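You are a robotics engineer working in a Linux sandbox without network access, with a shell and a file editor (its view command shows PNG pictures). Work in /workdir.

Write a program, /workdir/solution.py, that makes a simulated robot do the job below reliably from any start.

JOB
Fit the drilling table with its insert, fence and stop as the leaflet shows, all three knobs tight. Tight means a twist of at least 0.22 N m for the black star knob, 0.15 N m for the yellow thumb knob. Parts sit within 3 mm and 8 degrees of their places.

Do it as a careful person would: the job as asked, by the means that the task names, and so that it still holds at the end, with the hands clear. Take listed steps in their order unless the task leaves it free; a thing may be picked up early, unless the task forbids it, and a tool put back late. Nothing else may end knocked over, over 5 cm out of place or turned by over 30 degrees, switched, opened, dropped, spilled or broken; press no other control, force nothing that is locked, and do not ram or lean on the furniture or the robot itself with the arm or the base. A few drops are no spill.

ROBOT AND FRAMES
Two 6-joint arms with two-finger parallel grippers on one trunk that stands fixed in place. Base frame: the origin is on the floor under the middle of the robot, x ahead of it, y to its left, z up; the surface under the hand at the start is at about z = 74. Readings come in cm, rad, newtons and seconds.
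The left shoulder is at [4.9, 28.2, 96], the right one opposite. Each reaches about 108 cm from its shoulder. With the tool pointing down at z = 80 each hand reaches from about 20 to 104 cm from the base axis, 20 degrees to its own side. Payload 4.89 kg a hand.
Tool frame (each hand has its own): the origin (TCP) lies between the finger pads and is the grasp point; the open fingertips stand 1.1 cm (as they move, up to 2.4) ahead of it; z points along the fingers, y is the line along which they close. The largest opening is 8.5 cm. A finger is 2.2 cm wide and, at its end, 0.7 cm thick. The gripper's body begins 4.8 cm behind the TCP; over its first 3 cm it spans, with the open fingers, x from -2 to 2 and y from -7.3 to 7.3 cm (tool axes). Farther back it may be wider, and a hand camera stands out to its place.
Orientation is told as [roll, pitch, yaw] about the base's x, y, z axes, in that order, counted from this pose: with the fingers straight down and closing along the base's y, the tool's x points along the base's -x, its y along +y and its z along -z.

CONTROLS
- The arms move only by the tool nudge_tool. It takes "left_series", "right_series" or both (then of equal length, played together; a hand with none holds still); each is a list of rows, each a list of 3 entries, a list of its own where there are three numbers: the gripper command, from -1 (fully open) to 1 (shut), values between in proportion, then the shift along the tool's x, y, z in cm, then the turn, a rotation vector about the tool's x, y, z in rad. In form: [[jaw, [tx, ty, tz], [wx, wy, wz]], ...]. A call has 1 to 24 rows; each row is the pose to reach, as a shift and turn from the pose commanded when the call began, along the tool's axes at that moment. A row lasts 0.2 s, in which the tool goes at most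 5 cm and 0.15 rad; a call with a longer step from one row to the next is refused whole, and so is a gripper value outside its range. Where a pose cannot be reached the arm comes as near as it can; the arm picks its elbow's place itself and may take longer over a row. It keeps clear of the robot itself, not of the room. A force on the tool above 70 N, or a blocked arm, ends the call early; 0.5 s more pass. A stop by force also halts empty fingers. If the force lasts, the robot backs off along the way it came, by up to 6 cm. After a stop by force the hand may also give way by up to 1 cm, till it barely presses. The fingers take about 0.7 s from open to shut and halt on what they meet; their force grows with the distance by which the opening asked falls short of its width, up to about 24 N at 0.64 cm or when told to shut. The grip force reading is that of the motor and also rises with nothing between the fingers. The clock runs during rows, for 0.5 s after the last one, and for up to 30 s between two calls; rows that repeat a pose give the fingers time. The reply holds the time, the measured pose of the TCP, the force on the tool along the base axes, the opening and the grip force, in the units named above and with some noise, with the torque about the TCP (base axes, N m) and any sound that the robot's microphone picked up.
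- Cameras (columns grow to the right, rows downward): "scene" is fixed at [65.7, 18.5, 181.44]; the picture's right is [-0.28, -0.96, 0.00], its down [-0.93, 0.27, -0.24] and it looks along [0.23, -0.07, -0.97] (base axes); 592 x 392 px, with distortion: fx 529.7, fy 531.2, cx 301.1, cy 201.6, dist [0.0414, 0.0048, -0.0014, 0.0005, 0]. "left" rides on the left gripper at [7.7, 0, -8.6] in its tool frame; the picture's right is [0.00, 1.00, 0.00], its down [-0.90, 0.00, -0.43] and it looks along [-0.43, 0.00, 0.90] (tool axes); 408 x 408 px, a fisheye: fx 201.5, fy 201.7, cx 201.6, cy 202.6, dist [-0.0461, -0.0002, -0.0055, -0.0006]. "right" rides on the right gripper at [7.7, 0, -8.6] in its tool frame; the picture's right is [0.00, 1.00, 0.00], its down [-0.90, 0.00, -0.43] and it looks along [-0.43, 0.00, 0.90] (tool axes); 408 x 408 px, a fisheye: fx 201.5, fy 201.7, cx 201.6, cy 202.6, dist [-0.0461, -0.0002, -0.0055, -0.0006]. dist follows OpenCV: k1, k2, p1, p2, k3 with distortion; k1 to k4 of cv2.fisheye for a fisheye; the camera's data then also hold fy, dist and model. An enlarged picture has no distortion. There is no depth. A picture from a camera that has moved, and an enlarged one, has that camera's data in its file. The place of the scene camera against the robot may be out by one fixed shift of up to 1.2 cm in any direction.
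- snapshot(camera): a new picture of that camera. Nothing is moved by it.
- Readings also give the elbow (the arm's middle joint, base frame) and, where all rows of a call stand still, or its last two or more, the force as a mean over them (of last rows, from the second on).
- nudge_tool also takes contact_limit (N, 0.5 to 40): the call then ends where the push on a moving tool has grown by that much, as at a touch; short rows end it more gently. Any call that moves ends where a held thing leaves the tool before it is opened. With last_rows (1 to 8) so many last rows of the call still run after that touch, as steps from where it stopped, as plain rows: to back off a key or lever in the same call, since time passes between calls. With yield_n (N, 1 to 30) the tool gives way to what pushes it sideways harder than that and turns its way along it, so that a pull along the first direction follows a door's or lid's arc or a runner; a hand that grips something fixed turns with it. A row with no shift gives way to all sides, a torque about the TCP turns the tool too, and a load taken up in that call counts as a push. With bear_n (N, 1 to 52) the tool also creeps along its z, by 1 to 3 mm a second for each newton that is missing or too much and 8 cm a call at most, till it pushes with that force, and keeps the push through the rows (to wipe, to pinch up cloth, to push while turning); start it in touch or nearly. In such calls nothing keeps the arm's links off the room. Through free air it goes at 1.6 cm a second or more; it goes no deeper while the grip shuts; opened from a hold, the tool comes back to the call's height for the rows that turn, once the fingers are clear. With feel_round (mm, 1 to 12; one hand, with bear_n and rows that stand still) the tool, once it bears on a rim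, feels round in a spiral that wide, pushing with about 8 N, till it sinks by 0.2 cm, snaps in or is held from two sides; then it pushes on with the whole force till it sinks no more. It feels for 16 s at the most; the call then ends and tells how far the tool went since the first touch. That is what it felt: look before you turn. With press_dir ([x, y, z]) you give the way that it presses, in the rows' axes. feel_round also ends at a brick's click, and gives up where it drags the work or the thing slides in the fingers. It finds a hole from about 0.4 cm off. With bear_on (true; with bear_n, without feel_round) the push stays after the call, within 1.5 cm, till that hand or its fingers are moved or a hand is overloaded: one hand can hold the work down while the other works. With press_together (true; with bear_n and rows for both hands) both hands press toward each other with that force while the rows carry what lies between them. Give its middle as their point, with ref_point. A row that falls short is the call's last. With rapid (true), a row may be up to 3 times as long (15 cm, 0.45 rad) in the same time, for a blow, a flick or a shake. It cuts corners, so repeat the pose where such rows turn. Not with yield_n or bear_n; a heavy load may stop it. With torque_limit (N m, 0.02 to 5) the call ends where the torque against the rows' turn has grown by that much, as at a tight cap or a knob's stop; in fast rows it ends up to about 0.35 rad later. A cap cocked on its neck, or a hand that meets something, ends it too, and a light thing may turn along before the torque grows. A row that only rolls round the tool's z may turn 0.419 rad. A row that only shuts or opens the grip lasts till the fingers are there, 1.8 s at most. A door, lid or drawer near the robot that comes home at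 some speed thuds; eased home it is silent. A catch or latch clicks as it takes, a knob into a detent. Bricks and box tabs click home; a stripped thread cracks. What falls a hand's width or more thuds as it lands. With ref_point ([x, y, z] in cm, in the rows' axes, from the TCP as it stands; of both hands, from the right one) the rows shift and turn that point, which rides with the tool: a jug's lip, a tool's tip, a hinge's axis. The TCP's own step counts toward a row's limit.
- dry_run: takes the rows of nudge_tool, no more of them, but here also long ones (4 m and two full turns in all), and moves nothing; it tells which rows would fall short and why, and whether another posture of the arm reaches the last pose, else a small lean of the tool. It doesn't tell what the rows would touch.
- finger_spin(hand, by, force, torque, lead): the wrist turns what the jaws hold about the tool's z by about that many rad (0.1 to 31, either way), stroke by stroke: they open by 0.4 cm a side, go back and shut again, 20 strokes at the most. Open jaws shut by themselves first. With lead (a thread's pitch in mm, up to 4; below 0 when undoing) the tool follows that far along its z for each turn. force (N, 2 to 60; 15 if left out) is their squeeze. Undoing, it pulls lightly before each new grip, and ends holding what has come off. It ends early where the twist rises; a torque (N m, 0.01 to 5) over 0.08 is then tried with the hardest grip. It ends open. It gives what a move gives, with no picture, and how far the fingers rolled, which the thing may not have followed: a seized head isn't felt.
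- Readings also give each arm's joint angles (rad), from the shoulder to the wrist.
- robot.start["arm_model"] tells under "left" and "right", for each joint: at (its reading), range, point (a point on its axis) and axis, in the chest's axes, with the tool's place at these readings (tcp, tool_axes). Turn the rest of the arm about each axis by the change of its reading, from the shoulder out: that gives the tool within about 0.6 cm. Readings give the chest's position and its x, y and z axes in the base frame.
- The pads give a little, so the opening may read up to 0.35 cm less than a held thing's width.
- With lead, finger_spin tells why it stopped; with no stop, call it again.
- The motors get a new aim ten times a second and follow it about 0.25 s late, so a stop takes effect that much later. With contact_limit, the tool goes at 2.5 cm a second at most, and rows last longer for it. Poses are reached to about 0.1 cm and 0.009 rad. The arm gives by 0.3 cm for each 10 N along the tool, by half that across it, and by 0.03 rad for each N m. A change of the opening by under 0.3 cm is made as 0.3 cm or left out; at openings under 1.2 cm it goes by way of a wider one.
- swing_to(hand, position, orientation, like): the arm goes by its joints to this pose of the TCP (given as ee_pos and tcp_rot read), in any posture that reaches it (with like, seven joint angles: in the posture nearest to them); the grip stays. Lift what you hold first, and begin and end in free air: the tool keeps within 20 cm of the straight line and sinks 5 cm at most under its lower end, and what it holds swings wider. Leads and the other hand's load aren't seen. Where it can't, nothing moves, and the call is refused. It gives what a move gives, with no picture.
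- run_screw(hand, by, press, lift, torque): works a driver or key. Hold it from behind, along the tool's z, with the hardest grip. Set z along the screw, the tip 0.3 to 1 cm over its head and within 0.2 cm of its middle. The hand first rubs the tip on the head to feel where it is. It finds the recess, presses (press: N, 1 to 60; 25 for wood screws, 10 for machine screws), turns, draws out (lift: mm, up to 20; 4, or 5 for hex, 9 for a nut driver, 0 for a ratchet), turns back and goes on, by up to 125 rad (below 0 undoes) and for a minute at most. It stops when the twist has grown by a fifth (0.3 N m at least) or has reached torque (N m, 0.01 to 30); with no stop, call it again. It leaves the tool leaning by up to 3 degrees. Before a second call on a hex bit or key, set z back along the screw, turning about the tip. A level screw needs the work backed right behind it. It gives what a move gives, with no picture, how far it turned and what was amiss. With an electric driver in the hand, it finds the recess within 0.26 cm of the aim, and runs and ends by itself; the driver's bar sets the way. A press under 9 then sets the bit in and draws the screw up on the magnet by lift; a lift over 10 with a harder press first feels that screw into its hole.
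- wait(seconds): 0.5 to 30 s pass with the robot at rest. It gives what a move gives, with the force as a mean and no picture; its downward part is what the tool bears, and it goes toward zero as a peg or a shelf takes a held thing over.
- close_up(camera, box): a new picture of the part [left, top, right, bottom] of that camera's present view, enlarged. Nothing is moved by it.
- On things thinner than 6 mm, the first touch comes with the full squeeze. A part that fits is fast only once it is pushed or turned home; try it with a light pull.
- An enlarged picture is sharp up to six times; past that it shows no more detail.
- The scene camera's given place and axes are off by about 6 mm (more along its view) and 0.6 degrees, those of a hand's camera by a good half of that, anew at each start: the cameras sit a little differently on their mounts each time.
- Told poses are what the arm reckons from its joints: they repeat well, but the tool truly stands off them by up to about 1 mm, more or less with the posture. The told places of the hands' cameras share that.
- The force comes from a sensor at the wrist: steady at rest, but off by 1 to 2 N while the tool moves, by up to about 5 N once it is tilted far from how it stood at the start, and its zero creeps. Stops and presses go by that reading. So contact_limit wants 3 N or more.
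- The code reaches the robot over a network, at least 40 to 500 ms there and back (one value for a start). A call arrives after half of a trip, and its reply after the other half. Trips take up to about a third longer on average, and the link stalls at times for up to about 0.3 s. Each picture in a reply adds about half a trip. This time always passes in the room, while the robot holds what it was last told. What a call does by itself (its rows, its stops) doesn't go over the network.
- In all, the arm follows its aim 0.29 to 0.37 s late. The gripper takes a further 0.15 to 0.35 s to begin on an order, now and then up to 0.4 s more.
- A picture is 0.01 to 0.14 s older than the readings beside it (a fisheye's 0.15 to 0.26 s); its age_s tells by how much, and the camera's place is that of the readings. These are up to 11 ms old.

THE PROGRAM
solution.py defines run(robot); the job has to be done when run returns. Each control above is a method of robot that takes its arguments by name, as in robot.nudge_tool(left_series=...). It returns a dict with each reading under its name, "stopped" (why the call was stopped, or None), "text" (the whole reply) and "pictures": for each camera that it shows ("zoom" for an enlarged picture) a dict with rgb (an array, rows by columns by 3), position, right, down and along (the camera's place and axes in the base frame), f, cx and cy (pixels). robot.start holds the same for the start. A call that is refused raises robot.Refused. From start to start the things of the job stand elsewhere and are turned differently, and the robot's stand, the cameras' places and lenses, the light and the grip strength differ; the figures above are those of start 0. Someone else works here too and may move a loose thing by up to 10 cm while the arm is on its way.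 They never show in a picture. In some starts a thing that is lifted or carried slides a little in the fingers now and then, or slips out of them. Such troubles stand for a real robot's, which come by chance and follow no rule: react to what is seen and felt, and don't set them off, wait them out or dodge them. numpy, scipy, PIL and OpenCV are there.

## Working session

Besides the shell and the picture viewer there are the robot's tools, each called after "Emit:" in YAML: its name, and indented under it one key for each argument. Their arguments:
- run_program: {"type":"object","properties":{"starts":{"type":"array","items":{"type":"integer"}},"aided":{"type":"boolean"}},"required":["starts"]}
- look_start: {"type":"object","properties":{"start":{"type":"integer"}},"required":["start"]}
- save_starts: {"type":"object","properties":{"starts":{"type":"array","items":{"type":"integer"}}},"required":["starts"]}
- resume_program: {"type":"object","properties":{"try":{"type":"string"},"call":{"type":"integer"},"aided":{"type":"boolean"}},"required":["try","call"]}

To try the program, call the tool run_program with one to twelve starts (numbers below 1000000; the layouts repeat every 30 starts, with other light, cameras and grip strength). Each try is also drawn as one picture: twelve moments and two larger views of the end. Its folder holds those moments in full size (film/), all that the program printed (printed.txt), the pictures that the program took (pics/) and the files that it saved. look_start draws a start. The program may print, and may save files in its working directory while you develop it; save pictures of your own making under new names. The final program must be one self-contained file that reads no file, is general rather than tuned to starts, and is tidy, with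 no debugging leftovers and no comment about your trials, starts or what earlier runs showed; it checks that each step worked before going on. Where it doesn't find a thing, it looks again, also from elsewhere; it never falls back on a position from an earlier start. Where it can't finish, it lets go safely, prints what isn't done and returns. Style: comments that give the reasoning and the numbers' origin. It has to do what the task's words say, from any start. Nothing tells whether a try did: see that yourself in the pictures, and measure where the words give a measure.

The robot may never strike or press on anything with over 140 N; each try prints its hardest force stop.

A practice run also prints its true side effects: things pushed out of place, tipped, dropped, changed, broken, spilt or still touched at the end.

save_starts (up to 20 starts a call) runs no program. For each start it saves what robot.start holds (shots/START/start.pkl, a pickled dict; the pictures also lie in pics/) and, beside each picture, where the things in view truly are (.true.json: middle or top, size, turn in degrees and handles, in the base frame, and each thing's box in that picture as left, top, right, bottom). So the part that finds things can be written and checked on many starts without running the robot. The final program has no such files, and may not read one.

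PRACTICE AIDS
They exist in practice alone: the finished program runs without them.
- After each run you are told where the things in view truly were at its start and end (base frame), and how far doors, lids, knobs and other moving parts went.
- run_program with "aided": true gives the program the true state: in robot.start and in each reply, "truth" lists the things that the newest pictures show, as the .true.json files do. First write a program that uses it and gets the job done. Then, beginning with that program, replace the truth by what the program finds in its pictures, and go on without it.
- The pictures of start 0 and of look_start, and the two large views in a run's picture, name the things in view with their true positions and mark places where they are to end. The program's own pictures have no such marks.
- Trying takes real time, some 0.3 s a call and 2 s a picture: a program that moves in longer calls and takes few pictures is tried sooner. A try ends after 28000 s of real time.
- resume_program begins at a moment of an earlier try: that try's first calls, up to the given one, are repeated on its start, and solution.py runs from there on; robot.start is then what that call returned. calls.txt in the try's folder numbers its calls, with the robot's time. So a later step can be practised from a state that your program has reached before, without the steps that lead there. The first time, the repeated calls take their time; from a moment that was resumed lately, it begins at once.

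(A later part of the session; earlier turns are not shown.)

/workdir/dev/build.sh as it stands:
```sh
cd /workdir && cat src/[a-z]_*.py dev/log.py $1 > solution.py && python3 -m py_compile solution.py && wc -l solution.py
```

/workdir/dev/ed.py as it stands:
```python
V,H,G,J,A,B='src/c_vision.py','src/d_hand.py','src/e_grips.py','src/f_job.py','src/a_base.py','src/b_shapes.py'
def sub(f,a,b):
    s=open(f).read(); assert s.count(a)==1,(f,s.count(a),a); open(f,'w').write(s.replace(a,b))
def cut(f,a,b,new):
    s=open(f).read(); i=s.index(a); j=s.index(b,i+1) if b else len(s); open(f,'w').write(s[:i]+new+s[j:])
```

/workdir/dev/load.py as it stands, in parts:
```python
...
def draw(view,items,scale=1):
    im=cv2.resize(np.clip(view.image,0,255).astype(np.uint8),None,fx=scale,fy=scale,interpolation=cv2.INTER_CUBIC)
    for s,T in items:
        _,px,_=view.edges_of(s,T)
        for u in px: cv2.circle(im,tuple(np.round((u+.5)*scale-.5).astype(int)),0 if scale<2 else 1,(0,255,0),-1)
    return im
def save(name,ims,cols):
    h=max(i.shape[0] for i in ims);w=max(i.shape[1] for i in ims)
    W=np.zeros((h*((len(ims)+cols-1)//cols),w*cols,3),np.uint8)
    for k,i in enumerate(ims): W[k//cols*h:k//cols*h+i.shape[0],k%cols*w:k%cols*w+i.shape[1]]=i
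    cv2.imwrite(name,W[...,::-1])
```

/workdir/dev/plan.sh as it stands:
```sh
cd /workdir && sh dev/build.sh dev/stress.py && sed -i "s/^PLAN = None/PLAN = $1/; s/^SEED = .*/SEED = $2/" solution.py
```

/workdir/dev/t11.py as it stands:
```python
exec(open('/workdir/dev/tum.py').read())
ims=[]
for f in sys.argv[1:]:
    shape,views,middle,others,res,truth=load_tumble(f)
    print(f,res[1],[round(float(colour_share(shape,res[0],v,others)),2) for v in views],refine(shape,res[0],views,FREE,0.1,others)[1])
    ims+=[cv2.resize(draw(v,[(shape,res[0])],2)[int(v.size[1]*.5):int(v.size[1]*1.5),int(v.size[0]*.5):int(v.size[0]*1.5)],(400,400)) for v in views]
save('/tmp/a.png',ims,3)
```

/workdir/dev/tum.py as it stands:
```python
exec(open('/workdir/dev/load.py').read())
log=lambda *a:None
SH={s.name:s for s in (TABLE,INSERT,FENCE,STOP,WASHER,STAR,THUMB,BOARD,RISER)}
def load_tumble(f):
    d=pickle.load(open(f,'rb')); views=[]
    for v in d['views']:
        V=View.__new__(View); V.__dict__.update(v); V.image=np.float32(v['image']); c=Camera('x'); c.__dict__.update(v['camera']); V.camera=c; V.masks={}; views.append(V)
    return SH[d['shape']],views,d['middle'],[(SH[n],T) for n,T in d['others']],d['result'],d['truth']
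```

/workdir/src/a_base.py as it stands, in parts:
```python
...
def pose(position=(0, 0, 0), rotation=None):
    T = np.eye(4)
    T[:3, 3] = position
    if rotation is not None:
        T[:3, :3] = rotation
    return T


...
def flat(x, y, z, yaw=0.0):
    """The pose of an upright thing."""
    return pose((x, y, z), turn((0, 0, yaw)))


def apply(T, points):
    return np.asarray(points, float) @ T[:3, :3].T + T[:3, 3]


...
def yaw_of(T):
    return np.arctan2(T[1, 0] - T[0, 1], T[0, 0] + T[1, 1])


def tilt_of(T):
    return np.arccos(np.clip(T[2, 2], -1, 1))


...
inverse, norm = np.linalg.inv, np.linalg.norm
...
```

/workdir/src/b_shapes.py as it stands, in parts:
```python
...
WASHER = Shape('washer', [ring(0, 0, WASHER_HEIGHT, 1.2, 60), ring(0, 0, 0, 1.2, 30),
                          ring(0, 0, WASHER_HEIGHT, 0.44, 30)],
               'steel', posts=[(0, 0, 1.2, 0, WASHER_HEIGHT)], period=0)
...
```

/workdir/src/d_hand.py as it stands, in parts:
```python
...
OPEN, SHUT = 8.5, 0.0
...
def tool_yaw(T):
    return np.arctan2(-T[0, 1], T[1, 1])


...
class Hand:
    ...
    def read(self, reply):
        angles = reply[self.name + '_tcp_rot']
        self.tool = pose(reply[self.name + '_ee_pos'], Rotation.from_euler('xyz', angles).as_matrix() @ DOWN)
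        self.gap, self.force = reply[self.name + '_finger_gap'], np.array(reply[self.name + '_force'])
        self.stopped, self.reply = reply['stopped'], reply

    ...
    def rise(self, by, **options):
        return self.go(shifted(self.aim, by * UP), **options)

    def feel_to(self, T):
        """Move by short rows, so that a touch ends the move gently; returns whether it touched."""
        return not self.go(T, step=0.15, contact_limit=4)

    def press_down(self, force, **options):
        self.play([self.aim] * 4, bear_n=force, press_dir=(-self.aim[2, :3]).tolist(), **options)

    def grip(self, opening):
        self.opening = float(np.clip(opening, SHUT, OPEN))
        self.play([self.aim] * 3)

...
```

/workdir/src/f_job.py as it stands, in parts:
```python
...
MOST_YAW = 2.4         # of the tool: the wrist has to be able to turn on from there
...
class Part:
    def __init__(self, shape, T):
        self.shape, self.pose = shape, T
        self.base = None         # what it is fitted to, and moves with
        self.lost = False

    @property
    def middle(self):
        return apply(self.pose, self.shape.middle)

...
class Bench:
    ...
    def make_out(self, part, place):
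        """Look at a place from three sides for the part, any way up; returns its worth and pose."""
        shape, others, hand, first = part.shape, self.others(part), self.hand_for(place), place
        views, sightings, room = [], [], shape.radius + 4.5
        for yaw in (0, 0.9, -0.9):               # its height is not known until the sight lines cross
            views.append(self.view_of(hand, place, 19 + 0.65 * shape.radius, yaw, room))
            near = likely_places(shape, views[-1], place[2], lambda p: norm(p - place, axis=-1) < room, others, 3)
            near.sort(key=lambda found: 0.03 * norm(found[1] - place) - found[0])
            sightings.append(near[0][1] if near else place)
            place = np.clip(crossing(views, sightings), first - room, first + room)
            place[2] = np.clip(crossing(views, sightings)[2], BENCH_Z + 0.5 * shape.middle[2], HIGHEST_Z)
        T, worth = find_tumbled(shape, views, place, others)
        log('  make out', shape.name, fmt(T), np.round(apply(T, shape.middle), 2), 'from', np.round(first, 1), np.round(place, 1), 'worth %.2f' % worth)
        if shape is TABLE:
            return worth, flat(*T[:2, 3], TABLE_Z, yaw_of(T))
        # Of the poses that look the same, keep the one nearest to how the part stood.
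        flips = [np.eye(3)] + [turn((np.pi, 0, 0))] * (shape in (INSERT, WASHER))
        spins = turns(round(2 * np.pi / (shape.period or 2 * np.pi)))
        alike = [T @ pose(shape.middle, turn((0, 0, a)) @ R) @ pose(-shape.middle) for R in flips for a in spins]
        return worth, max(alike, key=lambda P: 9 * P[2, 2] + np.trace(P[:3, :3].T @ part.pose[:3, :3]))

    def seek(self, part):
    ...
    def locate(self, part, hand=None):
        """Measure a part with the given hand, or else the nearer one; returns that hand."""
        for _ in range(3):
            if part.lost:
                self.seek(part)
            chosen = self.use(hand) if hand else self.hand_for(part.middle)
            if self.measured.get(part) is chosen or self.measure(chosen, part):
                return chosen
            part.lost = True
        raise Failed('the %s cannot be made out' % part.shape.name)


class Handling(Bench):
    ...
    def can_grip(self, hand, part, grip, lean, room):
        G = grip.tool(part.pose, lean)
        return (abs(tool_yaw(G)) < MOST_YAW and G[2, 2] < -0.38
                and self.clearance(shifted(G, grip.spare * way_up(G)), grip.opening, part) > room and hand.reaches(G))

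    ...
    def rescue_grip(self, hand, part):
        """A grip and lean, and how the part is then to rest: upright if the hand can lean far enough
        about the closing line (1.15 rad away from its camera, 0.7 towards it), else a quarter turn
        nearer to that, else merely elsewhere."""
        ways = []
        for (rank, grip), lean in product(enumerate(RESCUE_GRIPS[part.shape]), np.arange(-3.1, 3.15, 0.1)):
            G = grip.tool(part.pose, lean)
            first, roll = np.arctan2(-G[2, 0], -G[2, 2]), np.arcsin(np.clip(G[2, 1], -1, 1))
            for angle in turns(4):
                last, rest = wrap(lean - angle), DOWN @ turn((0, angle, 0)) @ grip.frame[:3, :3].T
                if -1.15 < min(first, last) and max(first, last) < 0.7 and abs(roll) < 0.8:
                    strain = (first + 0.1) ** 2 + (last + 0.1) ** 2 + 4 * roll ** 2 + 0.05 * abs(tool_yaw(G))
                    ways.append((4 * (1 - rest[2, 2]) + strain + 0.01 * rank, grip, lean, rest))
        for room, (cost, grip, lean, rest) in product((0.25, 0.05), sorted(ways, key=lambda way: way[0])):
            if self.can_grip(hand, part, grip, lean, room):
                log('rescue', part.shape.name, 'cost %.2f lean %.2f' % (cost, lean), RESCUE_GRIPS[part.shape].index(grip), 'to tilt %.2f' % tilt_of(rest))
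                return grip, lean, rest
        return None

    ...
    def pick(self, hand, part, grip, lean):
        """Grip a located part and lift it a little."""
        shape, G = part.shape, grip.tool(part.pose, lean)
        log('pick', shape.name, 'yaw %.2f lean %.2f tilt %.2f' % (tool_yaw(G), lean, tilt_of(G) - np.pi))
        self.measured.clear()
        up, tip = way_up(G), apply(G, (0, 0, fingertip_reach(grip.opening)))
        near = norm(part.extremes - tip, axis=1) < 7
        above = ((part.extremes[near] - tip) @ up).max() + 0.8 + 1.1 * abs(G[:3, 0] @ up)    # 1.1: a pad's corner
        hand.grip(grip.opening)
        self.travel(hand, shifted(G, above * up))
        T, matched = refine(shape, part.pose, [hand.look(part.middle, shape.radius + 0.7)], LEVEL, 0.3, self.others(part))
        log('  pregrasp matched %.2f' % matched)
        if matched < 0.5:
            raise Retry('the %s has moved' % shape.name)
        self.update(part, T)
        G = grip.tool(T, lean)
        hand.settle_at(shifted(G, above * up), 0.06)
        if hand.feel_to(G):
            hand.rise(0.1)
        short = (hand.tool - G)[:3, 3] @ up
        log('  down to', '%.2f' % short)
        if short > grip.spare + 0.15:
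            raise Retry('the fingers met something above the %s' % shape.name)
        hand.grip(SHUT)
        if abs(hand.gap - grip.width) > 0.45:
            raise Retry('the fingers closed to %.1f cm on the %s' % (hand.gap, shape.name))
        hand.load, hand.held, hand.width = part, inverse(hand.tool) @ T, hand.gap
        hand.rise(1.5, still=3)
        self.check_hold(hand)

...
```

```bash
cd /workdir && grep -n -A12 'rescue washer' runs/033_start46/log.txt | sed -n 1,30p | cut -c1-130;  grep -A12 'pick washer yaw -0.00 lean 0.00 tilt -0.01' runs/033_start46/log.txt | cut -c1-130
```

```text
569:rescue washer cost 0.02 lean -0.10 2 to tilt 0.00
570-pick washer yaw -0.00 lean -0.10 tilt -0.12
571-    right t=890.5 [83.86 -9.28 81.26] F [-0.2 -0.9  0.5] gap 2.96  
572-    right t=892.7 [83.77 -9.07 81.96] F [-0.5 -1.1  0.2] gap 2.96  
573-    right t=895.8 [83.79 -9.07 77.78] F [-0.2 -1.1  0.5] gap 2.96  {'contact_limit': 7}
574-  pregrasp matched 0.93
575-  update washer [83.6  -9.05 74.14] yaw -0.524 tilt 0.019 by [ 0.02   0.021 -0.   ]
576-    right t=897.1 [83.88 -9.11 77.67] F [ 0.  -0.7  0. ] gap 2.96  
577-    right t=898.3 [83.76 -9.05 77.69] F [-0.4 -0.6  0.1] gap 2.96  
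578-    right t=901.3 [83.86 -9.06 76.49] F [-0.3 -0.9  1.1] gap 3.01 stopped in row 11 (right hand): the force on the tool change
579-    right t=902.3 [83.85 -9.06 76.58] F [-0.1 -1.2  0.1] gap 2.96  
580-  down to 0.55
581-    right t=904.6 [83.88 -9.06 76.79] F [-0.4 -1.6  3.8] gap 0.0  
--
604:rescue washer cost 0.04 lean 0.00 2 to tilt 0.00
605-pick washer yaw -0.00 lean 0.00 tilt -0.02
606-    right t=931.6 [83.84 -9.37 81.22] F [-0.6 -0.9  0.4] gap 3.01  
607-    right t=933.7 [83.58 -9.12 81.88] F [-0.1 -1.5 -0.4] gap 3.01  
608-    right t=936.7 [83.57 -9.11 77.68] F [-0.5 -1.3  0.7] gap 3.01  {'contact_limit': 7}
609-  pregrasp matched 0.92
610-  update washer [83.5  -9.1  74.15] yaw -0.524 tilt 0.019 by [-0.036  0.026 -0.   ]
611-    right t=938.0 [83.56 -9.11 77.68] F [-0.2 -0.8  0.1] gap 3.01  
612-    right t=939.3 [83.57 -9.06 77.64] F [-0.7 -1.3  0.5] gap 3.01  
613-    right t=942.4 [83.58 -9.09 76.39] F [-0.2 -1.1  0.3] gap 3.01 stopped in row 11 (right hand): the force on the tool change
614-    right t=943.4 [83.59 -9.09 76.48] F [-0.8 -1.3  0. ] gap 3.01  
615-  down to 0.42
616-    right t=945.4 [83.6  -9.06 76.74] F [ 1.1 -1.   4.1] gap 0.0  
--
640:rescue washer cost 0.02 lean -0.10 2 to tilt 0.00
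641-pick washer yaw -0.00 lean -0.10 tilt -0.12
pick washer yaw -0.00 lean 0.00 tilt -0.01
    left t=735.4 [76.86 14.14 83.95] F [ 0.  -0.2  0.5] gap 3.39  
    left t=737.5 [77.85 13.64 86.78] F [ 0.  -0.3  0.2] gap 3.39  
    left t=742.5 [77.88 13.65 77.53] F [-0.1  0.4  0.8] gap 3.39  {'contact_limit': 7}
  pregrasp matched 0.99
  update washer [77.86 13.67 74.09] yaw -1.571 tilt 0.007 by [-0.034  0.023 -0.   ]
    left t=743.8 [77.85 13.73 77.46] F [-0.4 -0.3  0.7] gap 3.39  
    left t=745.1 [77.86 13.69 77.58] F [-0.2 -0.2  0.6] gap 3.39  
    left t=747.9 [77.89 13.69 76.38] F [-0.2  0.1  1.2] gap 3.39 stopped in row 11 (left hand): the force on the tool changed by a
    left t=749.0 [77.88 13.68 76.45] F [-0.1  0.   0.6] gap 3.39  
  down to 0.45
    left t=751.0 [77.86 13.66 76.45] F [-0.4 -0.2  0.7] gap 2.4  
   TRUTH #462 fence washer [77.8, 13.7, 75.6] -93.0 180
```

```bash
cd /workdir && cat > /tmp/e.py <<'EOF'
exec(open('dev/ed.py').read())
sub(J,'''        self.lost = False

    @property
    def middle''','''        self.lost = False
        self.failed_grips = []   # where it lies now

    @property
    def middle''')
sub(J,'''        return (abs(tool_yaw(G)) < MOST_YAW and G[2, 2] < -0.38
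''','''        return (abs(tool_yaw(G)) < MOST_YAW and G[2, 2] < -0.38 and grip not in part.failed_grips
''')
sub(J,'''        if hand.feel_to(G):
            hand.rise(0.1)
        short =''','''        part.failed_grips.append(grip)
        if hand.feel_to(G) and shape is WASHER:  # lying flat, it is only caught by tips that brush the ground
            hand.press_down(3)
        short =''')
sub(J,'''        hand.load, hand.held, hand.width = part, inverse(hand.tool) @ T, hand.gap
''','''        part.failed_grips.clear()
        hand.load, hand.held, hand.width = part, inverse(hand.tool) @ T, hand.gap
''')
sub(J,'''        part.lost = True
        hand.grip(SHUT)
''','''        part.lost, part.failed_grips = True, []
        hand.grip(SHUT)
''')
sub(J,"strain = (first + 0.1) ** 2 + (last + 0.1) ** 2 +","strain = first ** 2 + last ** 2 +")
sub(J,'''        return worth, max(alike, key=lambda P: 9 * P[2, 2] + np.trace(P[:3, :3].T @ part.pose[:3, :3]))
''','''        T = max(same, key=lambda P: 9 * P[2, 2] + np.trace(P[:3, :3].T @ part.pose[:3, :3]))
        if tilt_of(T) < 0.05:                    # within what three views can tell
            T = flat(*apply(T, shape.middle), yaw_of(T)) @ pose(-shape.middle)
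        return worth, T
''')
sub(J,"        alike = [T @ pose(shape.middle","        same = [T @ pose(shape.middle")
EOF
python3 /tmp/e.py; python3 dev/t11.py $(ls runs/033_start48/*.pkl | head -1) $(ls runs/033_start49/*.pkl | head -1) >/dev/null; cat > /tmp/t.py <<'EOF'
exec(open('/workdir/dev/tum.py').read())
ims=[]
for s in ('48','49'):
    shape,views,middle,others,res,truth=load_tumble(sorted(glob.glob('runs/033_start%s/*.pkl'%s))[0])
    ims+=[cv2.resize(draw(v,[]),(400,400)) for v in views]
save('/tmp/a.png',ims,3)
EOF
python3 /tmp/t.py
```

```text
(no output)
```

View /tmp/a.png

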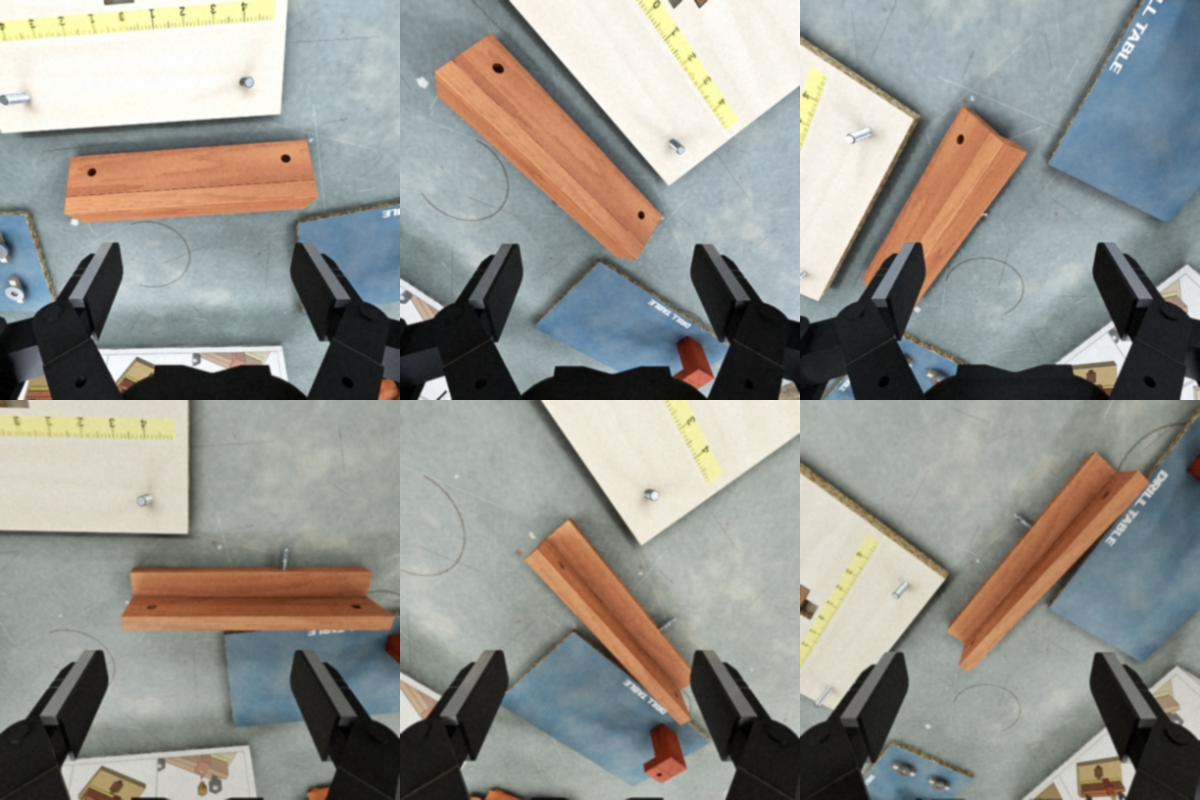

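```bash
cd /workdir && sh dev/build.sh
```

```text
1598 solution.py
```

Emit:
run_program:
  starts: [60,61,62,63,64,65,66,67]
  aided: true

```text
start 60: the program ran to its end; ended at 1458 s after 646 calls; force stops 0; side effects: none; picture: runs/034_start60/film.png
truly, at the start (base frame, cm): drilling table middle [87.6, 7.8, 76.7], turned -86.0 degrees; drilling insert middle [88.8, 34.1, 75.6], turned -92.0 degrees; drilling fence middle [96.9, 40.9, 78.1], turned -92.0 degrees; fence stop middle [89.4, 48.1, 77.5], turned -92.0 degrees; fence washer middle [89.5, -12.5, 75.8], turned -90.0 degrees; fence washer middle [96.5, -12.5, 75.8], turned -90.0 degrees; black star knob middle [96.5, -20.5, 76.9], turned -90.0 degrees; black star knob middle [90.5, -26.0, 76.9], turned -90.0 degrees; yellow thumb knob middle [96.5, -32.0, 76.3], turned -90.0 degrees
truly, at the end (base frame, cm): drilling table middle [87.7, 7.6, 76.7], turned -86.0 degrees; drilling insert middle [83.8, 7.3, 75.8], turned -86.0 degrees; drilling fence middle [93.1, 8.0, 79.7], turned -86.0 degrees; fence stop middle [89.5, 11.1, 79.3], turned -86.0 degrees; fence washer middle [95.0, -1.8, 78.1], turned -90.0 degrees; fence washer middle [93.5, 18.1, 78.1], turned -91.0 degrees; black star knob middle [94.9, -1.9, 80.3], turned -156.0 degrees; black star knob middle [93.5, 18.1, 80.3], turned -157.0 degrees; yellow thumb knob middle [90.6, 11.3, 83.3], turned -96.0 degrees
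Trying again: the insert slipped out of the fingers

start 61: the program ran to its end; ended at 1394 s after 542 calls; force stops 0; side effects: none; picture: runs/034_start61/film.png
truly, at the start (base frame, cm): drilling table middle [87.4, 8.9, 76.7], turned -91.0 degrees; drilling insert middle [89.4, 33.2, 75.6], turned -81.0 degrees; drilling fence middle [96.0, 41.3, 78.1], turned -81.0 degrees; fence stop middle [87.3, 47.0, 77.5], turned -81.0 degrees; fence washer middle [89.5, -12.5, 75.8], turned -90.0 degrees; fence washer middle [96.5, -12.5, 75.8], turned -90.0 degrees; black star knob middle [96.5, -20.5, 76.9], turned -90.0 degrees; black star knob middle [90.5, -26.0, 76.9], turned -90.0 degrees; yellow thumb knob middle [96.5, -32.0, 76.3], turned -90.0 degrees; fence board middle [91.7, 40.6, 74.4], turned -81.0 degrees
truly, at the end (base frame, cm): drilling table middle [87.5, 8.7, 76.7], turned -91.0 degrees; drilling insert middle [83.6, 8.7, 75.8], turned -91.0 degrees; drilling fence middle [92.9, 8.6, 79.7], turned -91.0 degrees; fence stop middle [89.5, 12.2, 79.3], turned -91.0 degrees; fence washer middle [93.8, -1.5, 78.1], turned -90.0 degrees; fence washer middle [94.2, 18.5, 78.1], turned -90.0 degrees; black star knob middle [93.8, -1.4, 80.3], turned -156.0 degrees; black star knob middle [94.2, 18.6, 80.3], turned -96.0 degrees; yellow thumb knob middle [90.7, 12.1, 83.3], turned -156.0 degrees

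start 62: the program ran to its end; ended at 1517 s after 585 calls; force stops 0; side effects: none; picture: runs/034_start62/film.png
truly, at the start (base frame, cm): drilling table middle [84.7, 7.3, 76.7], turned -86.0 degrees; drilling insert middle [87.9, 34.5, 75.6], turned -82.0 degrees; drilling fence middle [94.8, 42.5, 78.1], turned -82.0 degrees; fence stop middle [86.2, 48.4, 77.5], turned -82.0 degrees; fence washer middle [89.8, -12.8, 75.8], turned -94.0 degrees; fence washer middle [96.8, -13.3, 75.8], turned -94.0 degrees; black star knob middle [96.3, -21.2, 76.9], turned -94.0 degrees; black star knob middle [89.9, -26.3, 76.9], turned -94.0 degrees; yellow thumb knob middle [95.5, -32.7, 76.3], turned -94.0 degrees; knob board middle [92.6, -23.0, 74.8], turned -94.0 degrees; fence board middle [90.5, 41.9, 74.4], turned -82.0 degrees
truly, at the end (base frame, cm): drilling table middle [84.8, 7.2, 76.7], turned -87.0 degrees; drilling insert middle [80.8, 7.0, 75.8], turned -87.0 degrees; drilling fence middle [90.1, 7.5, 79.7], turned -87.0 degrees; fence stop middle [86.5, 10.7, 79.3], turned -87.0 degrees; fence washer middle [91.8, -2.4, 78.1], turned -97.0 degrees; fence washer middle [90.7, 17.6, 78.1], turned -96.0 degrees; black star knob middle [91.8, -2.4, 80.3], turned -97.0 degrees; black star knob middle [90.7, 17.6, 80.3], turned -156.0 degrees; yellow thumb knob middle [87.7, 10.8, 83.3], turned -157.0 degrees
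Trying again: the star knob has moved

start 63: the program ran to its end; ended at 1344 s after 540 calls; force stops 0; side effects: none; picture: runs/034_start63/film.png
truly, at the start (base frame, cm): drilling table middle [85.0, 7.8, 76.7], turned -93.0 degrees; drilling insert middle [86.2, 31.7, 75.6], turned -86.0 degrees; drilling fence middle [93.6, 39.2, 78.1], turned -86.0 degrees; fence stop middle [85.5, 45.7, 77.5], turned -86.0 degrees; fence washer middle [89.5, -12.5, 75.8], turned -90.0 degrees; fence washer middle [96.5, -12.5, 75.8], turned -90.0 degrees; black star knob middle [96.5, -20.5, 76.9], turned -90.0 degrees; black star knob middle [90.5, -26.0, 76.9], turned -90.0 degrees; yellow thumb knob middle [96.5, -32.0, 76.3], turned -90.0 degrees; fence board middle [89.2, 38.9, 74.4], turned -86.0 degrees; knob board middle [93.0, -22.5, 74.8], turned -90.0 degrees
truly, at the end (base frame, cm): drilling table middle [85.1, 7.7, 76.7], turned -93.0 degrees; drilling insert middle [81.1, 7.9, 75.8], turned -93.0 degrees; drilling fence middle [90.6, 7.4, 79.7], turned -93.0 degrees; fence stop middle [87.3, 11.0, 79.3], turned -93.0 degrees; fence washer middle [91.1, -2.6, 78.1], turned -90.0 degrees; fence washer middle [92.1, 17.4, 78.1], turned -90.0 degrees; black star knob middle [92.1, 17.4, 80.3], turned -159.0 degrees; black star knob middle [91.2, -2.6, 80.3], turned -157.0 degrees; yellow thumb knob middle [88.5, 11.0, 83.3], turned -96.0 degrees

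start 64: the program ran to its end; ended at 1311 s after 574 calls; force stops 0; side effects: none; picture: runs/034_start64/film.png
truly, at the start (base frame, cm): drilling table middle [88.2, 7.3, 76.7], turned -89.0 degrees; drilling insert middle [84.8, 32.3, 75.6], turned -98.0 degrees; drilling fence middle [93.5, 38.2, 78.1], turned -98.0 degrees; fence stop middle [86.8, 46.1, 77.5], turned -98.0 degrees; fence washer middle [90.3, -12.9, 75.8], turned -93.0 degrees; fence washer middle [97.3, -13.3, 75.8], turned -93.0 degrees; black star knob middle [96.9, -21.2, 76.9], turned -93.0 degrees; black star knob middle [90.7, -26.4, 76.9], turned -93.0 degrees; yellow thumb knob middle [96.4, -32.7, 76.3], turned -93.0 degrees
truly, at the end (base frame, cm): drilling table middle [88.4, 7.2, 76.7], turned -89.0 degrees; drilling insert middle [84.5, 7.1, 75.8], turned -89.0 degrees; drilling fence middle [93.8, 7.3, 79.7], turned -89.0 degrees; fence stop middle [90.3, 10.7, 79.3], turned -89.0 degrees; fence washer middle [95.1, -2.6, 78.1], turned -93.0 degrees; fence washer middle [94.7, 17.3, 78.1], turned -94.0 degrees; black star knob middle [95.1, -2.7, 80.3], turned -158.0 degrees; black star knob middle [94.7, 17.3, 80.3], turned -156.0 degrees; yellow thumb knob middle [91.5, 10.7, 83.3], turned -154.0 degrees

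start 65: the program ran to its end; ended at 1596 s after 641 calls; force stops 0; side effects: none; picture: runs/034_start65/film.png
truly, at the start (base frame, cm): drilling table middle [85.3, 7.7, 76.7], turned -87.0 degrees; drilling insert middle [88.7, 33.6, 75.6], turned -96.0 degrees; drilling fence middle [97.3, 39.7, 78.1], turned -96.0 degrees; fence stop middle [90.4, 47.5, 77.5], turned -96.0 degrees; fence washer middle [89.5, -12.5, 75.8], turned -90.0 degrees; fence washer middle [96.5, -12.5, 75.8], turned -90.0 degrees; black star knob middle [96.5, -20.5, 76.9], turned -90.0 degrees; black star knob middle [90.5, -26.0, 76.9], turned -90.0 degrees; yellow thumb knob middle [96.5, -32.0, 76.3], turned -90.0 degrees; knob board middle [93.0, -22.5, 74.8], turned -90.0 degrees; fence board middle [92.9, 40.2, 74.4], turned -96.0 degrees
truly, at the end (base frame, cm): drilling table middle [85.4, 7.7, 76.7], turned -87.0 degrees; drilling insert middle [81.4, 7.5, 75.8], turned -87.0 degrees; drilling fence middle [90.8, 7.9, 79.7], turned -87.0 degrees; fence stop middle [87.2, 11.2, 79.3], turned -87.0 degrees; fence washer middle [92.4, -1.9, 78.1], turned -90.0 degrees; fence washer middle [91.4, 18.1, 78.1], turned -90.0 degrees; black star knob middle [91.4, 18.0, 80.3], turned -157.0 degrees; black star knob middle [92.4, -1.9, 80.3], turned -98.0 degrees; yellow thumb knob middle [88.4, 11.3, 83.3], turned -157.0 degrees
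Trying again: the star knob has moved
Trying again: the stop slipped out of the fingers

start 66: the program ran to its end; ended at 1444 s after 556 calls; force stops 0; side effects: none; picture: runs/034_start66/film.png
truly, at the start (base frame, cm): drilling table middle [88.9, 8.5, 76.7], turned -94.0 degrees; drilling insert middle [88.0, 32.0, 75.6], turned -89.0 degrees; drilling fence middle [95.7, 39.1, 78.1], turned -89.0 degrees; fence stop middle [87.9, 46.0, 77.5], turned -89.0 degrees; fence washer middle [89.5, -12.5, 75.8], turned -90.0 degrees; fence washer middle [96.5, -12.5, 75.8], turned -90.0 degrees; black star knob middle [96.5, -20.5, 76.9], turned -90.0 degrees; black star knob middle [90.5, -26.0, 76.9], turned -90.0 degrees; yellow thumb knob middle [96.5, -32.0, 76.3], turned -90.0 degrees; knob board middle [93.0, -22.5, 74.8], turned -90.0 degrees
truly, at the end (base frame, cm): drilling table middle [89.1, 8.5, 76.7], turned -94.0 degrees; drilling insert middle [85.0, 8.8, 75.8], turned -94.0 degrees; drilling fence middle [94.4, 8.1, 79.7], turned -94.0 degrees; fence stop middle [91.2, 11.8, 79.3], turned -94.0 degrees; fence washer middle [96.2, 18.0, 78.1], turned -91.0 degrees; fence washer middle [94.9, -1.8, 78.1], turned -85.0 degrees; black star knob middle [94.8, -1.9, 80.3], turned -158.0 degrees; black star knob middle [96.2, 18.0, 80.3], turned -97.0 degrees; yellow thumb knob middle [92.4, 11.8, 83.3], turned -97.0 degrees

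start 67: the program ran to its end; ended at 1390 s after 577 calls; force stops 0; side effects: none; picture: runs/034_start67/film.png
truly, at the start (base frame, cm): drilling table middle [86.1, 7.8, 76.7], turned -91.0 degrees; drilling insert middle [88.6, 35.7, 75.6], turned -95.0 degrees; drilling fence middle [97.1, 42.0, 78.1], turned -95.0 degrees; fence stop middle [90.0, 49.6, 77.5], turned -95.0 degrees; fence washer middle [89.5, -12.5, 75.8], turned -90.0 degrees; fence washer middle [96.5, -12.5, 75.8], turned -90.0 degrees; black star knob middle [96.5, -20.5, 76.9], turned -90.0 degrees; black star knob middle [90.5, -26.0, 76.9], turned -90.0 degrees; yellow thumb knob middle [96.5, -32.0, 76.3], turned -90.0 degrees; knob board middle [93.0, -22.5, 74.8], turned -90.0 degrees; fence board middle [92.7, 42.4, 74.4], turned -95.0 degrees
truly, at the end (base frame, cm): drilling table middle [86.2, 7.8, 76.7], turned -91.0 degrees; drilling insert middle [82.1, 7.8, 75.8], turned -91.0 degrees; drilling fence middle [91.5, 7.7, 79.7], turned -91.0 degrees; fence stop middle [88.1, 11.2, 79.3], turned -91.0 degrees; fence washer middle [92.5, -2.3, 78.1], turned -90.0 degrees; fence washer middle [92.8, 17.7, 78.1], turned -90.0 degrees; black star knob middle [92.5, -2.3, 80.3], turned -157.0 degrees; black star knob middle [92.8, 17.7, 80.3], turned -159.0 degrees; yellow thumb knob middle [89.3, 11.2, 83.3], turned -94.0 degrees
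Trying again: the insert slipped out of the fingers
```

```bash
cd /workdir; for s in 60 61 62 63 64 65 66 67; do echo "== $s"; awk '/  spin/{sp=$0} /  twist/{tw=$2-$4; n++} /^PLACE .*knob/{if(n){print "twist",tw,"in",n, substr($0,7)}; n=0} /lowered/{if($3!=0 && $4!=0) print}' runs/034_start$s/log.txt; done; grep '  spin' runs/034_start60/log.txt | cut -c1-220; cat runs/034_start60/printed.txt | tail -5 | cut -c1-600
```

```text
== 60
twist 0.64 in 3 star knob [ 0.02  0.02 -0.  ] tilt 0.000 askew 0.000
twist 0.4 in 2 star knob [ 0.05 -0.02 -0.03] tilt 0.000 askew 0.000
twist 0.3 in 3 thumb knob [ 0.03 -0.01 -0.01] tilt 0.000 askew 0.000
== 61
twist 0.46 in 3 star knob [ 0.03  0.05 -0.02] tilt 0.000 askew 0.000
twist 0.39 in 1 star knob [ 0.05  0.03 -0.03] tilt 0.000 askew 0.000
twist 0.33 in 2 thumb knob [ 0.05  0.03 -0.09] tilt 0.000 askew 0.000
== 62
twist 0.36 in 1 star knob [0.05 0.01 0.03] tilt 0.000 askew 0.000
twist 0.46 in 2 star knob [0.04 0.04 0.  ] tilt 0.000 askew 0.000
twist 0.29 in 3 thumb knob [ 0.04  0.04 -0.04] tilt 0.000 askew 0.000
== 63
twist 0.48 in 2 star knob [ 0.04  0.03 -0.04] tilt 0.000 askew 0.000
twist 0.48 in 2 star knob [ 0.05  0.05 -0.01] tilt 0.000 askew 0.000
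twist 0.39 in 2 thumb knob [-0.01  0.05 -0.02] tilt 0.000 askew 0.000
== 64
twist 0.46 in 2 star knob [0.03 0.02 0.02] tilt 0.000 askew 0.000
twist 0.67 in 2 star knob [ 0.   -0.    0.03] tilt 0.000 askew 0.000
twist 0.27 in 1 thumb knob [ 0.05  0.01 -0.06] tilt 0.000 askew 0.000
== 65
twist 0.36 in 2 star knob [ 0.01 -0.01  0.07] tilt 0.000 askew 0.000
twist 0.53 in 3 star knob [-0.06  0.02  0.07] tilt 0.000 askew 0.000
  lowered thumb knob 1 left -0.14 [0.071 0.076]
twist 0.29 in 3 thumb knob [ 0.06  0.03 -0.01] tilt 0.000 askew 0.000
== 66
twist 0.49 in 3 star knob [ 0.04  0.04 -0.01] tilt 0.000 askew 0.000
twist 0.45 in 3 star knob [ 0.03 -0.02  0.  ] tilt 0.000 askew 0.000
twist 0.32 in 3 thumb knob [ 0.06  0.03 -0.08] tilt 0.000 askew 0.000
== 67
twist 0.51 in 3 star knob [0.04 0.04 0.02] tilt 0.000 askew 0.000
twist 0.51 in 2 star knob [ 0.08  0.03 -0.02] tilt 0.000 askew 0.000
twist 0.31 in 2 thumb knob [ 0.03 -0.   -0.02] tilt 0.000 askew 0.000
  spin t=678 [70.77 16.56 84.01] 17.802 7 None
  spin t=746 [70.77 16.54 83.82] 15.708 6 None
  spin t=784 [70.88 16.45 83.73] 4.398 4 the twist at the wrist rose to the torque asked for
  spin t=944 [72.11 -3.59 83.82] 17.977 7 None
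  spin t=1012 [72.1  -3.58 83.6 ] 15.708 6 None
  spin t=1051 [72.06 -3.65 83.58] 4.398 4 the twist at the wrist rose to the torque asked for
  spin t=1284 [67.96  9.54 86.12] 17.802 7 None
  spin t=1351 [67.98  9.6  86.04] 15.708 6 None
  spin t=1388 [67.94  9.58 86.09] 4.398 4 the twist at the wrist rose to the torque asked for
Trying again: the insert slipped out of the fingers
```

View /workdir/runs/034_start65/film.png

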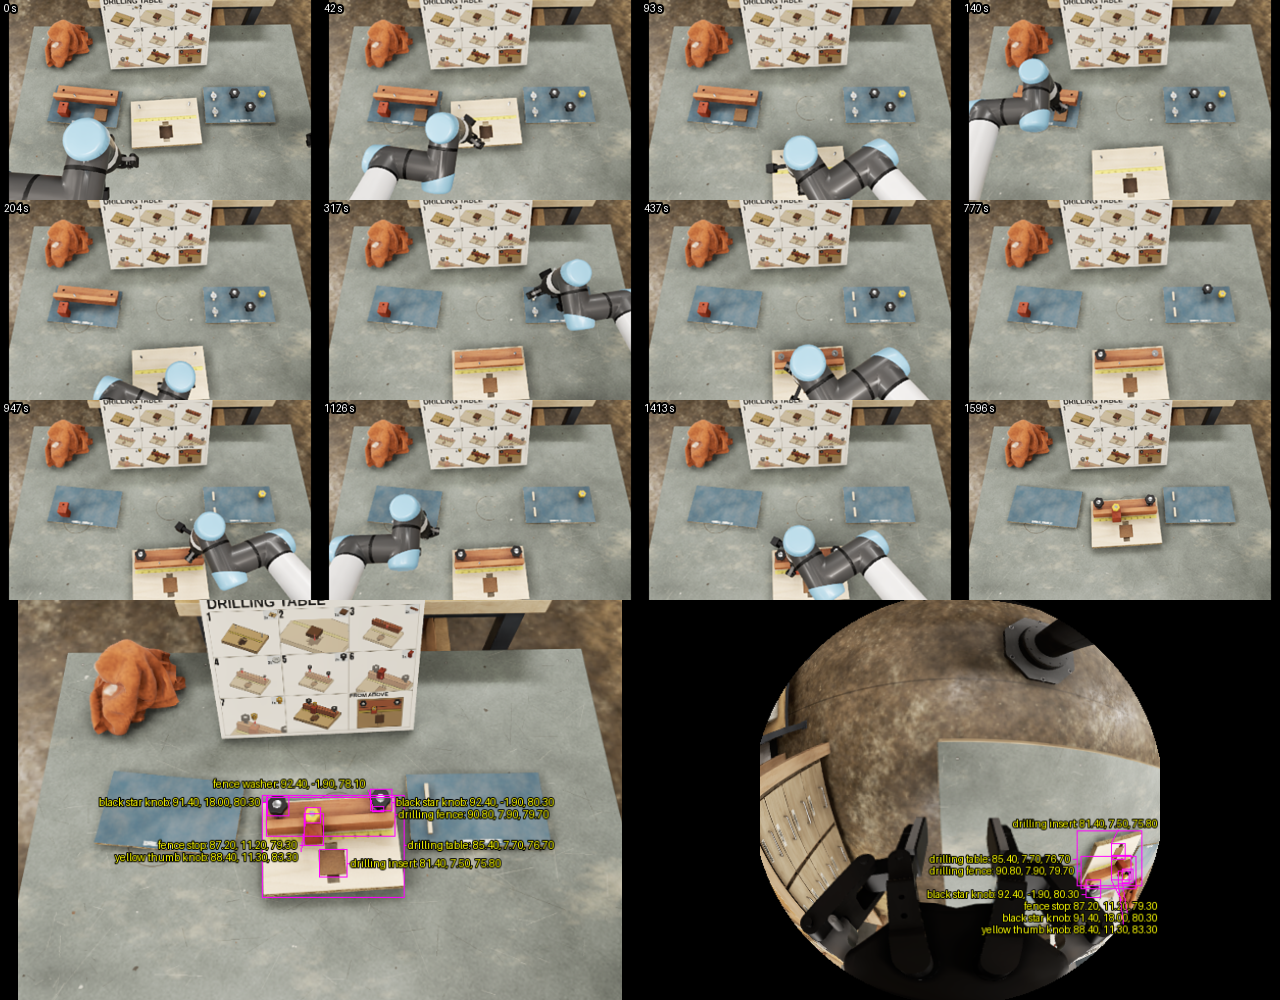

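```bash
cd /workdir && cp -r src old/src_034 && sh dev/plan.sh "{'insert': 3, 'stop': 4}" 7
```

```text
1646 solution.py
```

Emit:
run_program:
  starts: [68,69,70,71,72,73]
  aided: true

```text
start 68: the program ran to its end; ended at 949 s after 587 calls; force stops 0; side effects: none; picture: runs/035_start68/film.png
truly, at the start (base frame, cm): drilling table middle [85.7, 8.9, 76.7], turned -89.0 degrees; drilling insert middle [87.7, 34.1, 75.6], turned -87.0 degrees; drilling fence middle [95.2, 41.4, 78.1], turned -87.0 degrees; fence stop middle [87.2, 48.1, 77.5], turned -87.0 degrees; fence washer middle [90.1, -11.9, 75.8], turned -97.0 degrees; fence washer middle [97.1, -12.8, 75.8], turned -97.0 degrees; black star knob middle [96.1, -20.7, 76.9], turned -97.0 degrees; black star knob middle [89.4, -25.4, 76.9], turned -97.0 degrees; yellow thumb knob middle [94.7, -32.1, 76.3], turned -97.0 degrees
truly, at the end (base frame, cm): drilling table middle [65.0, 8.7, 76.7], turned -89.0 degrees; drilling insert middle [60.9, 8.6, 75.8], turned -89.0 degrees; drilling fence middle [70.4, 8.8, 79.7], turned -89.0 degrees; fence stop middle [67.0, 12.2, 79.3], turned -89.0 degrees; fence washer middle [90.1, -11.9, 75.8], turned -97.0 degrees; fence washer middle [97.1, -12.8, 75.8], turned -97.0 degrees; black star knob middle [96.1, -20.7, 76.9], turned -97.0 degrees; black star knob middle [89.4, -25.4, 76.9], turned -97.0 degrees; yellow thumb knob middle [94.7, -32.1, 76.3], turned -97.0 degrees
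{'insert': 3, 'stop': 4}

start 69: the program ran to its end; ended at 699 s after 467 calls; force stops 0; side effects: none; picture: runs/035_start69/film.png
truly, at the start (base frame, cm): drilling table middle [85.0, 7.5, 76.7], turned -90.0 degrees; drilling insert middle [86.7, 33.1, 75.6], turned -87.0 degrees; drilling fence middle [94.2, 40.5, 78.1], turned -87.0 degrees; fence stop middle [86.2, 47.1, 77.5], turned -87.0 degrees; fence washer middle [89.5, -12.5, 75.8], turned -90.0 degrees; fence washer middle [96.5, -12.5, 75.8], turned -90.0 degrees; black star knob middle [96.5, -20.5, 76.9], turned -90.0 degrees; black star knob middle [90.5, -26.0, 76.9], turned -90.0 degrees; yellow thumb knob middle [96.5, -32.0, 76.3], turned -90.0 degrees; fence board middle [89.9, 40.3, 74.4], turned -87.0 degrees
truly, at the end (base frame, cm): drilling table middle [65.2, 7.5, 76.7], turned -90.0 degrees; drilling insert middle [61.2, 7.4, 75.8], turned -90.0 degrees; drilling fence middle [70.6, 7.4, 79.7], turned -90.0 degrees; fence stop middle [67.2, 10.9, 79.3], turned -90.0 degrees; fence washer middle [89.5, -12.5, 75.8], turned -90.0 degrees; fence washer middle [96.5, -12.5, 75.8], turned -90.0 degrees; black star knob middle [96.5, -20.5, 76.9], turned -90.0 degrees; black star knob middle [90.5, -26.0, 76.9], turned -90.0 degrees; yellow thumb knob middle [96.5, -32.0, 76.3], turned -90.0 degrees
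{'insert': 3, 'stop': 4}

start 70: the program ran to its end; ended at 479 s after 309 calls; force stops 0; side effects: none; picture: runs/035_start70/film.png
truly, at the start (base frame, cm): drilling table middle [87.2, 8.5, 76.7], turned -94.0 degrees; drilling insert middle [87.6, 35.2, 75.6], turned -91.0 degrees; drilling fence middle [95.6, 42.0, 78.1], turned -91.0 degrees; fence stop middle [88.1, 49.2, 77.5], turned -91.0 degrees; fence washer middle [89.5, -12.5, 75.8], turned -90.0 degrees; fence washer middle [96.5, -12.5, 75.8], turned -90.0 degrees; black star knob middle [96.5, -20.5, 76.9], turned -90.0 degrees; black star knob middle [90.5, -26.0, 76.9], turned -90.0 degrees; yellow thumb knob middle [96.5, -32.0, 76.3], turned -90.0 degrees
truly, at the end (base frame, cm): drilling table middle [65.1, 10.0, 76.7], turned -94.0 degrees; drilling insert middle [66.5, 15.4, 77.2], turned -107.0 degrees; drilling fence middle [95.6, 42.0, 78.1], turned -91.0 degrees; fence stop middle [88.1, 49.2, 77.5], turned -91.0 degrees; fence washer middle [89.5, -12.5, 75.8], turned -90.0 degrees; fence washer middle [96.5, -12.5, 75.8], turned -90.0 degrees; black star knob middle [96.5, -20.5, 76.9], turned -90.0 degrees; black star knob middle [90.5, -26.0, 76.9], turned -90.0 degrees; yellow thumb knob middle [96.5, -32.0, 76.3], turned -90.0 degrees
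{'insert': 3, 'stop': 4}
Stopped: there is no way to get at the insert. Not done: insert, fence, left washer, right washer, left star knob, right star knob, stop, thumb knob, table back in its place.

start 71: the program ran to its end; ended at 158 s after 126 calls; force stops 0; side effects: none; picture: runs/035_start71/film.png
truly, at the start (base frame, cm): drilling table middle [86.4, 8.1, 76.7], turned -91.0 degrees; drilling insert middle [87.7, 35.4, 75.6], turned -90.0 degrees; drilling fence middle [95.6, 42.4, 78.1], turned -90.0 degrees; fence stop middle [87.9, 49.4, 77.5], turned -90.0 degrees; fence washer middle [89.5, -12.5, 75.8], turned -90.0 degrees; fence washer middle [96.5, -12.5, 75.8], turned -90.0 degrees; black star knob middle [96.5, -20.5, 76.9], turned -90.0 degrees; black star knob middle [90.5, -26.0, 76.9], turned -90.0 degrees; yellow thumb knob middle [96.5, -32.0, 76.3], turned -90.0 degrees; knob board middle [93.0, -22.5, 74.8], turned -90.0 degrees
truly, at the end (base frame, cm): drilling table middle [65.0, 8.4, 76.7], turned -91.0 degrees; drilling insert middle [87.7, 35.4, 75.6], turned -90.0 degrees; drilling fence middle [95.6, 42.4, 78.1], turned -90.0 degrees; fence stop middle [87.9, 49.4, 77.5], turned -90.0 degrees; fence washer middle [89.5, -12.5, 75.8], turned -90.0 degrees; fence washer middle [96.5, -12.5, 75.8], turned -90.0 degrees; black star knob middle [96.5, -20.5, 76.9], turned -90.0 degrees; black star knob middle [90.5, -26.0, 76.9], turned -90.0 degrees; yellow thumb knob middle [96.5, -32.0, 76.3], turned -90.0 degrees
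{'insert': 3, 'stop': 4}
Stopped: there is no way to get at the insert. Not done: insert, fence, left washer, right washer, left star knob, right star knob, stop, thumb knob, table back in its place.

start 72: the program ran to its end; ended at 793 s after 481 calls; force stops 0; side effects: none; picture: runs/035_start72/film.png
truly, at the start (base frame, cm): drilling table middle [85.3, 7.0, 76.7], turned -90.0 degrees; drilling insert middle [90.9, 33.3, 75.6], turned -76.0 degrees; drilling fence middle [96.9, 42.0, 78.1], turned -76.0 degrees; fence stop middle [87.7, 46.9, 77.5], turned -76.0 degrees; fence washer middle [89.5, -12.5, 75.8], turned -90.0 degrees; fence washer middle [96.5, -12.5, 75.8], turned -90.0 degrees; black star knob middle [96.5, -20.5, 76.9], turned -90.0 degrees; black star knob middle [90.5, -26.0, 76.9], turned -90.0 degrees; yellow thumb knob middle [96.5, -32.0, 76.3], turned -90.0 degrees; knob board middle [93.0, -22.5, 74.8], turned -90.0 degrees; fence board middle [92.6, 40.9, 74.4], turned -76.0 degrees
truly, at the end (base frame, cm): drilling table middle [65.2, 7.2, 76.7], turned -91.0 degrees; drilling insert middle [61.2, 7.2, 75.8], turned -90.0 degrees; drilling fence middle [70.6, 7.2, 79.7], turned -90.0 degrees; fence stop middle [67.2, 10.6, 79.3], turned -90.0 degrees; fence washer middle [89.5, -12.5, 75.8], turned -90.0 degrees; fence washer middle [96.5, -12.5, 75.8], turned -90.0 degrees; black star knob middle [96.5, -20.5, 76.9], turned -90.0 degrees; black star knob middle [90.5, -26.0, 76.9], turned -90.0 degrees; yellow thumb knob middle [96.5, -32.0, 76.3], turned -90.0 degrees
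{'insert': 3, 'stop': 4}

start 73: the program ran to its end; ended at 1056 s after 673 calls; force stops 0; side effects: none; picture: runs/035_start73/film.png
truly, at the start (base frame, cm): drilling table middle [85.9, 8.2, 76.7], turned -84.0 degrees; drilling insert middle [89.6, 32.8, 75.6], turned -79.0 degrees; drilling fence middle [96.0, 41.2, 78.1], turned -79.0 degrees; fence stop middle [87.1, 46.6, 77.5], turned -79.0 degrees; fence washer middle [90.0, -12.9, 75.8], turned -93.0 degrees; fence washer middle [97.0, -13.3, 75.8], turned -93.0 degrees; black star knob middle [96.5, -21.3, 76.9], turned -93.0 degrees; black star knob middle [90.2, -26.4, 76.9], turned -93.0 degrees; yellow thumb knob middle [95.9, -32.8, 76.3], turned -93.0 degrees; knob board middle [92.9, -23.1, 74.8], turned -93.0 degrees
truly, at the end (base frame, cm): drilling table middle [65.1, 6.0, 76.7], turned -84.0 degrees; drilling insert middle [61.2, 5.6, 75.8], turned -85.0 degrees; drilling fence middle [70.5, 6.6, 79.7], turned -84.0 degrees; fence stop middle [66.8, 9.7, 79.3], turned -84.0 degrees; fence washer middle [90.0, -12.9, 75.8], turned -93.0 degrees; fence washer middle [97.0, -13.3, 75.8], turned -93.0 degrees; black star knob middle [96.5, -21.3, 76.9], turned -93.0 degrees; black star knob middle [90.2, -26.4, 76.9], turned -93.0 degrees; yellow thumb knob middle [95.9, -32.8, 76.3], turned -93.0 degrees
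{'insert': 3, 'stop': 4}
```

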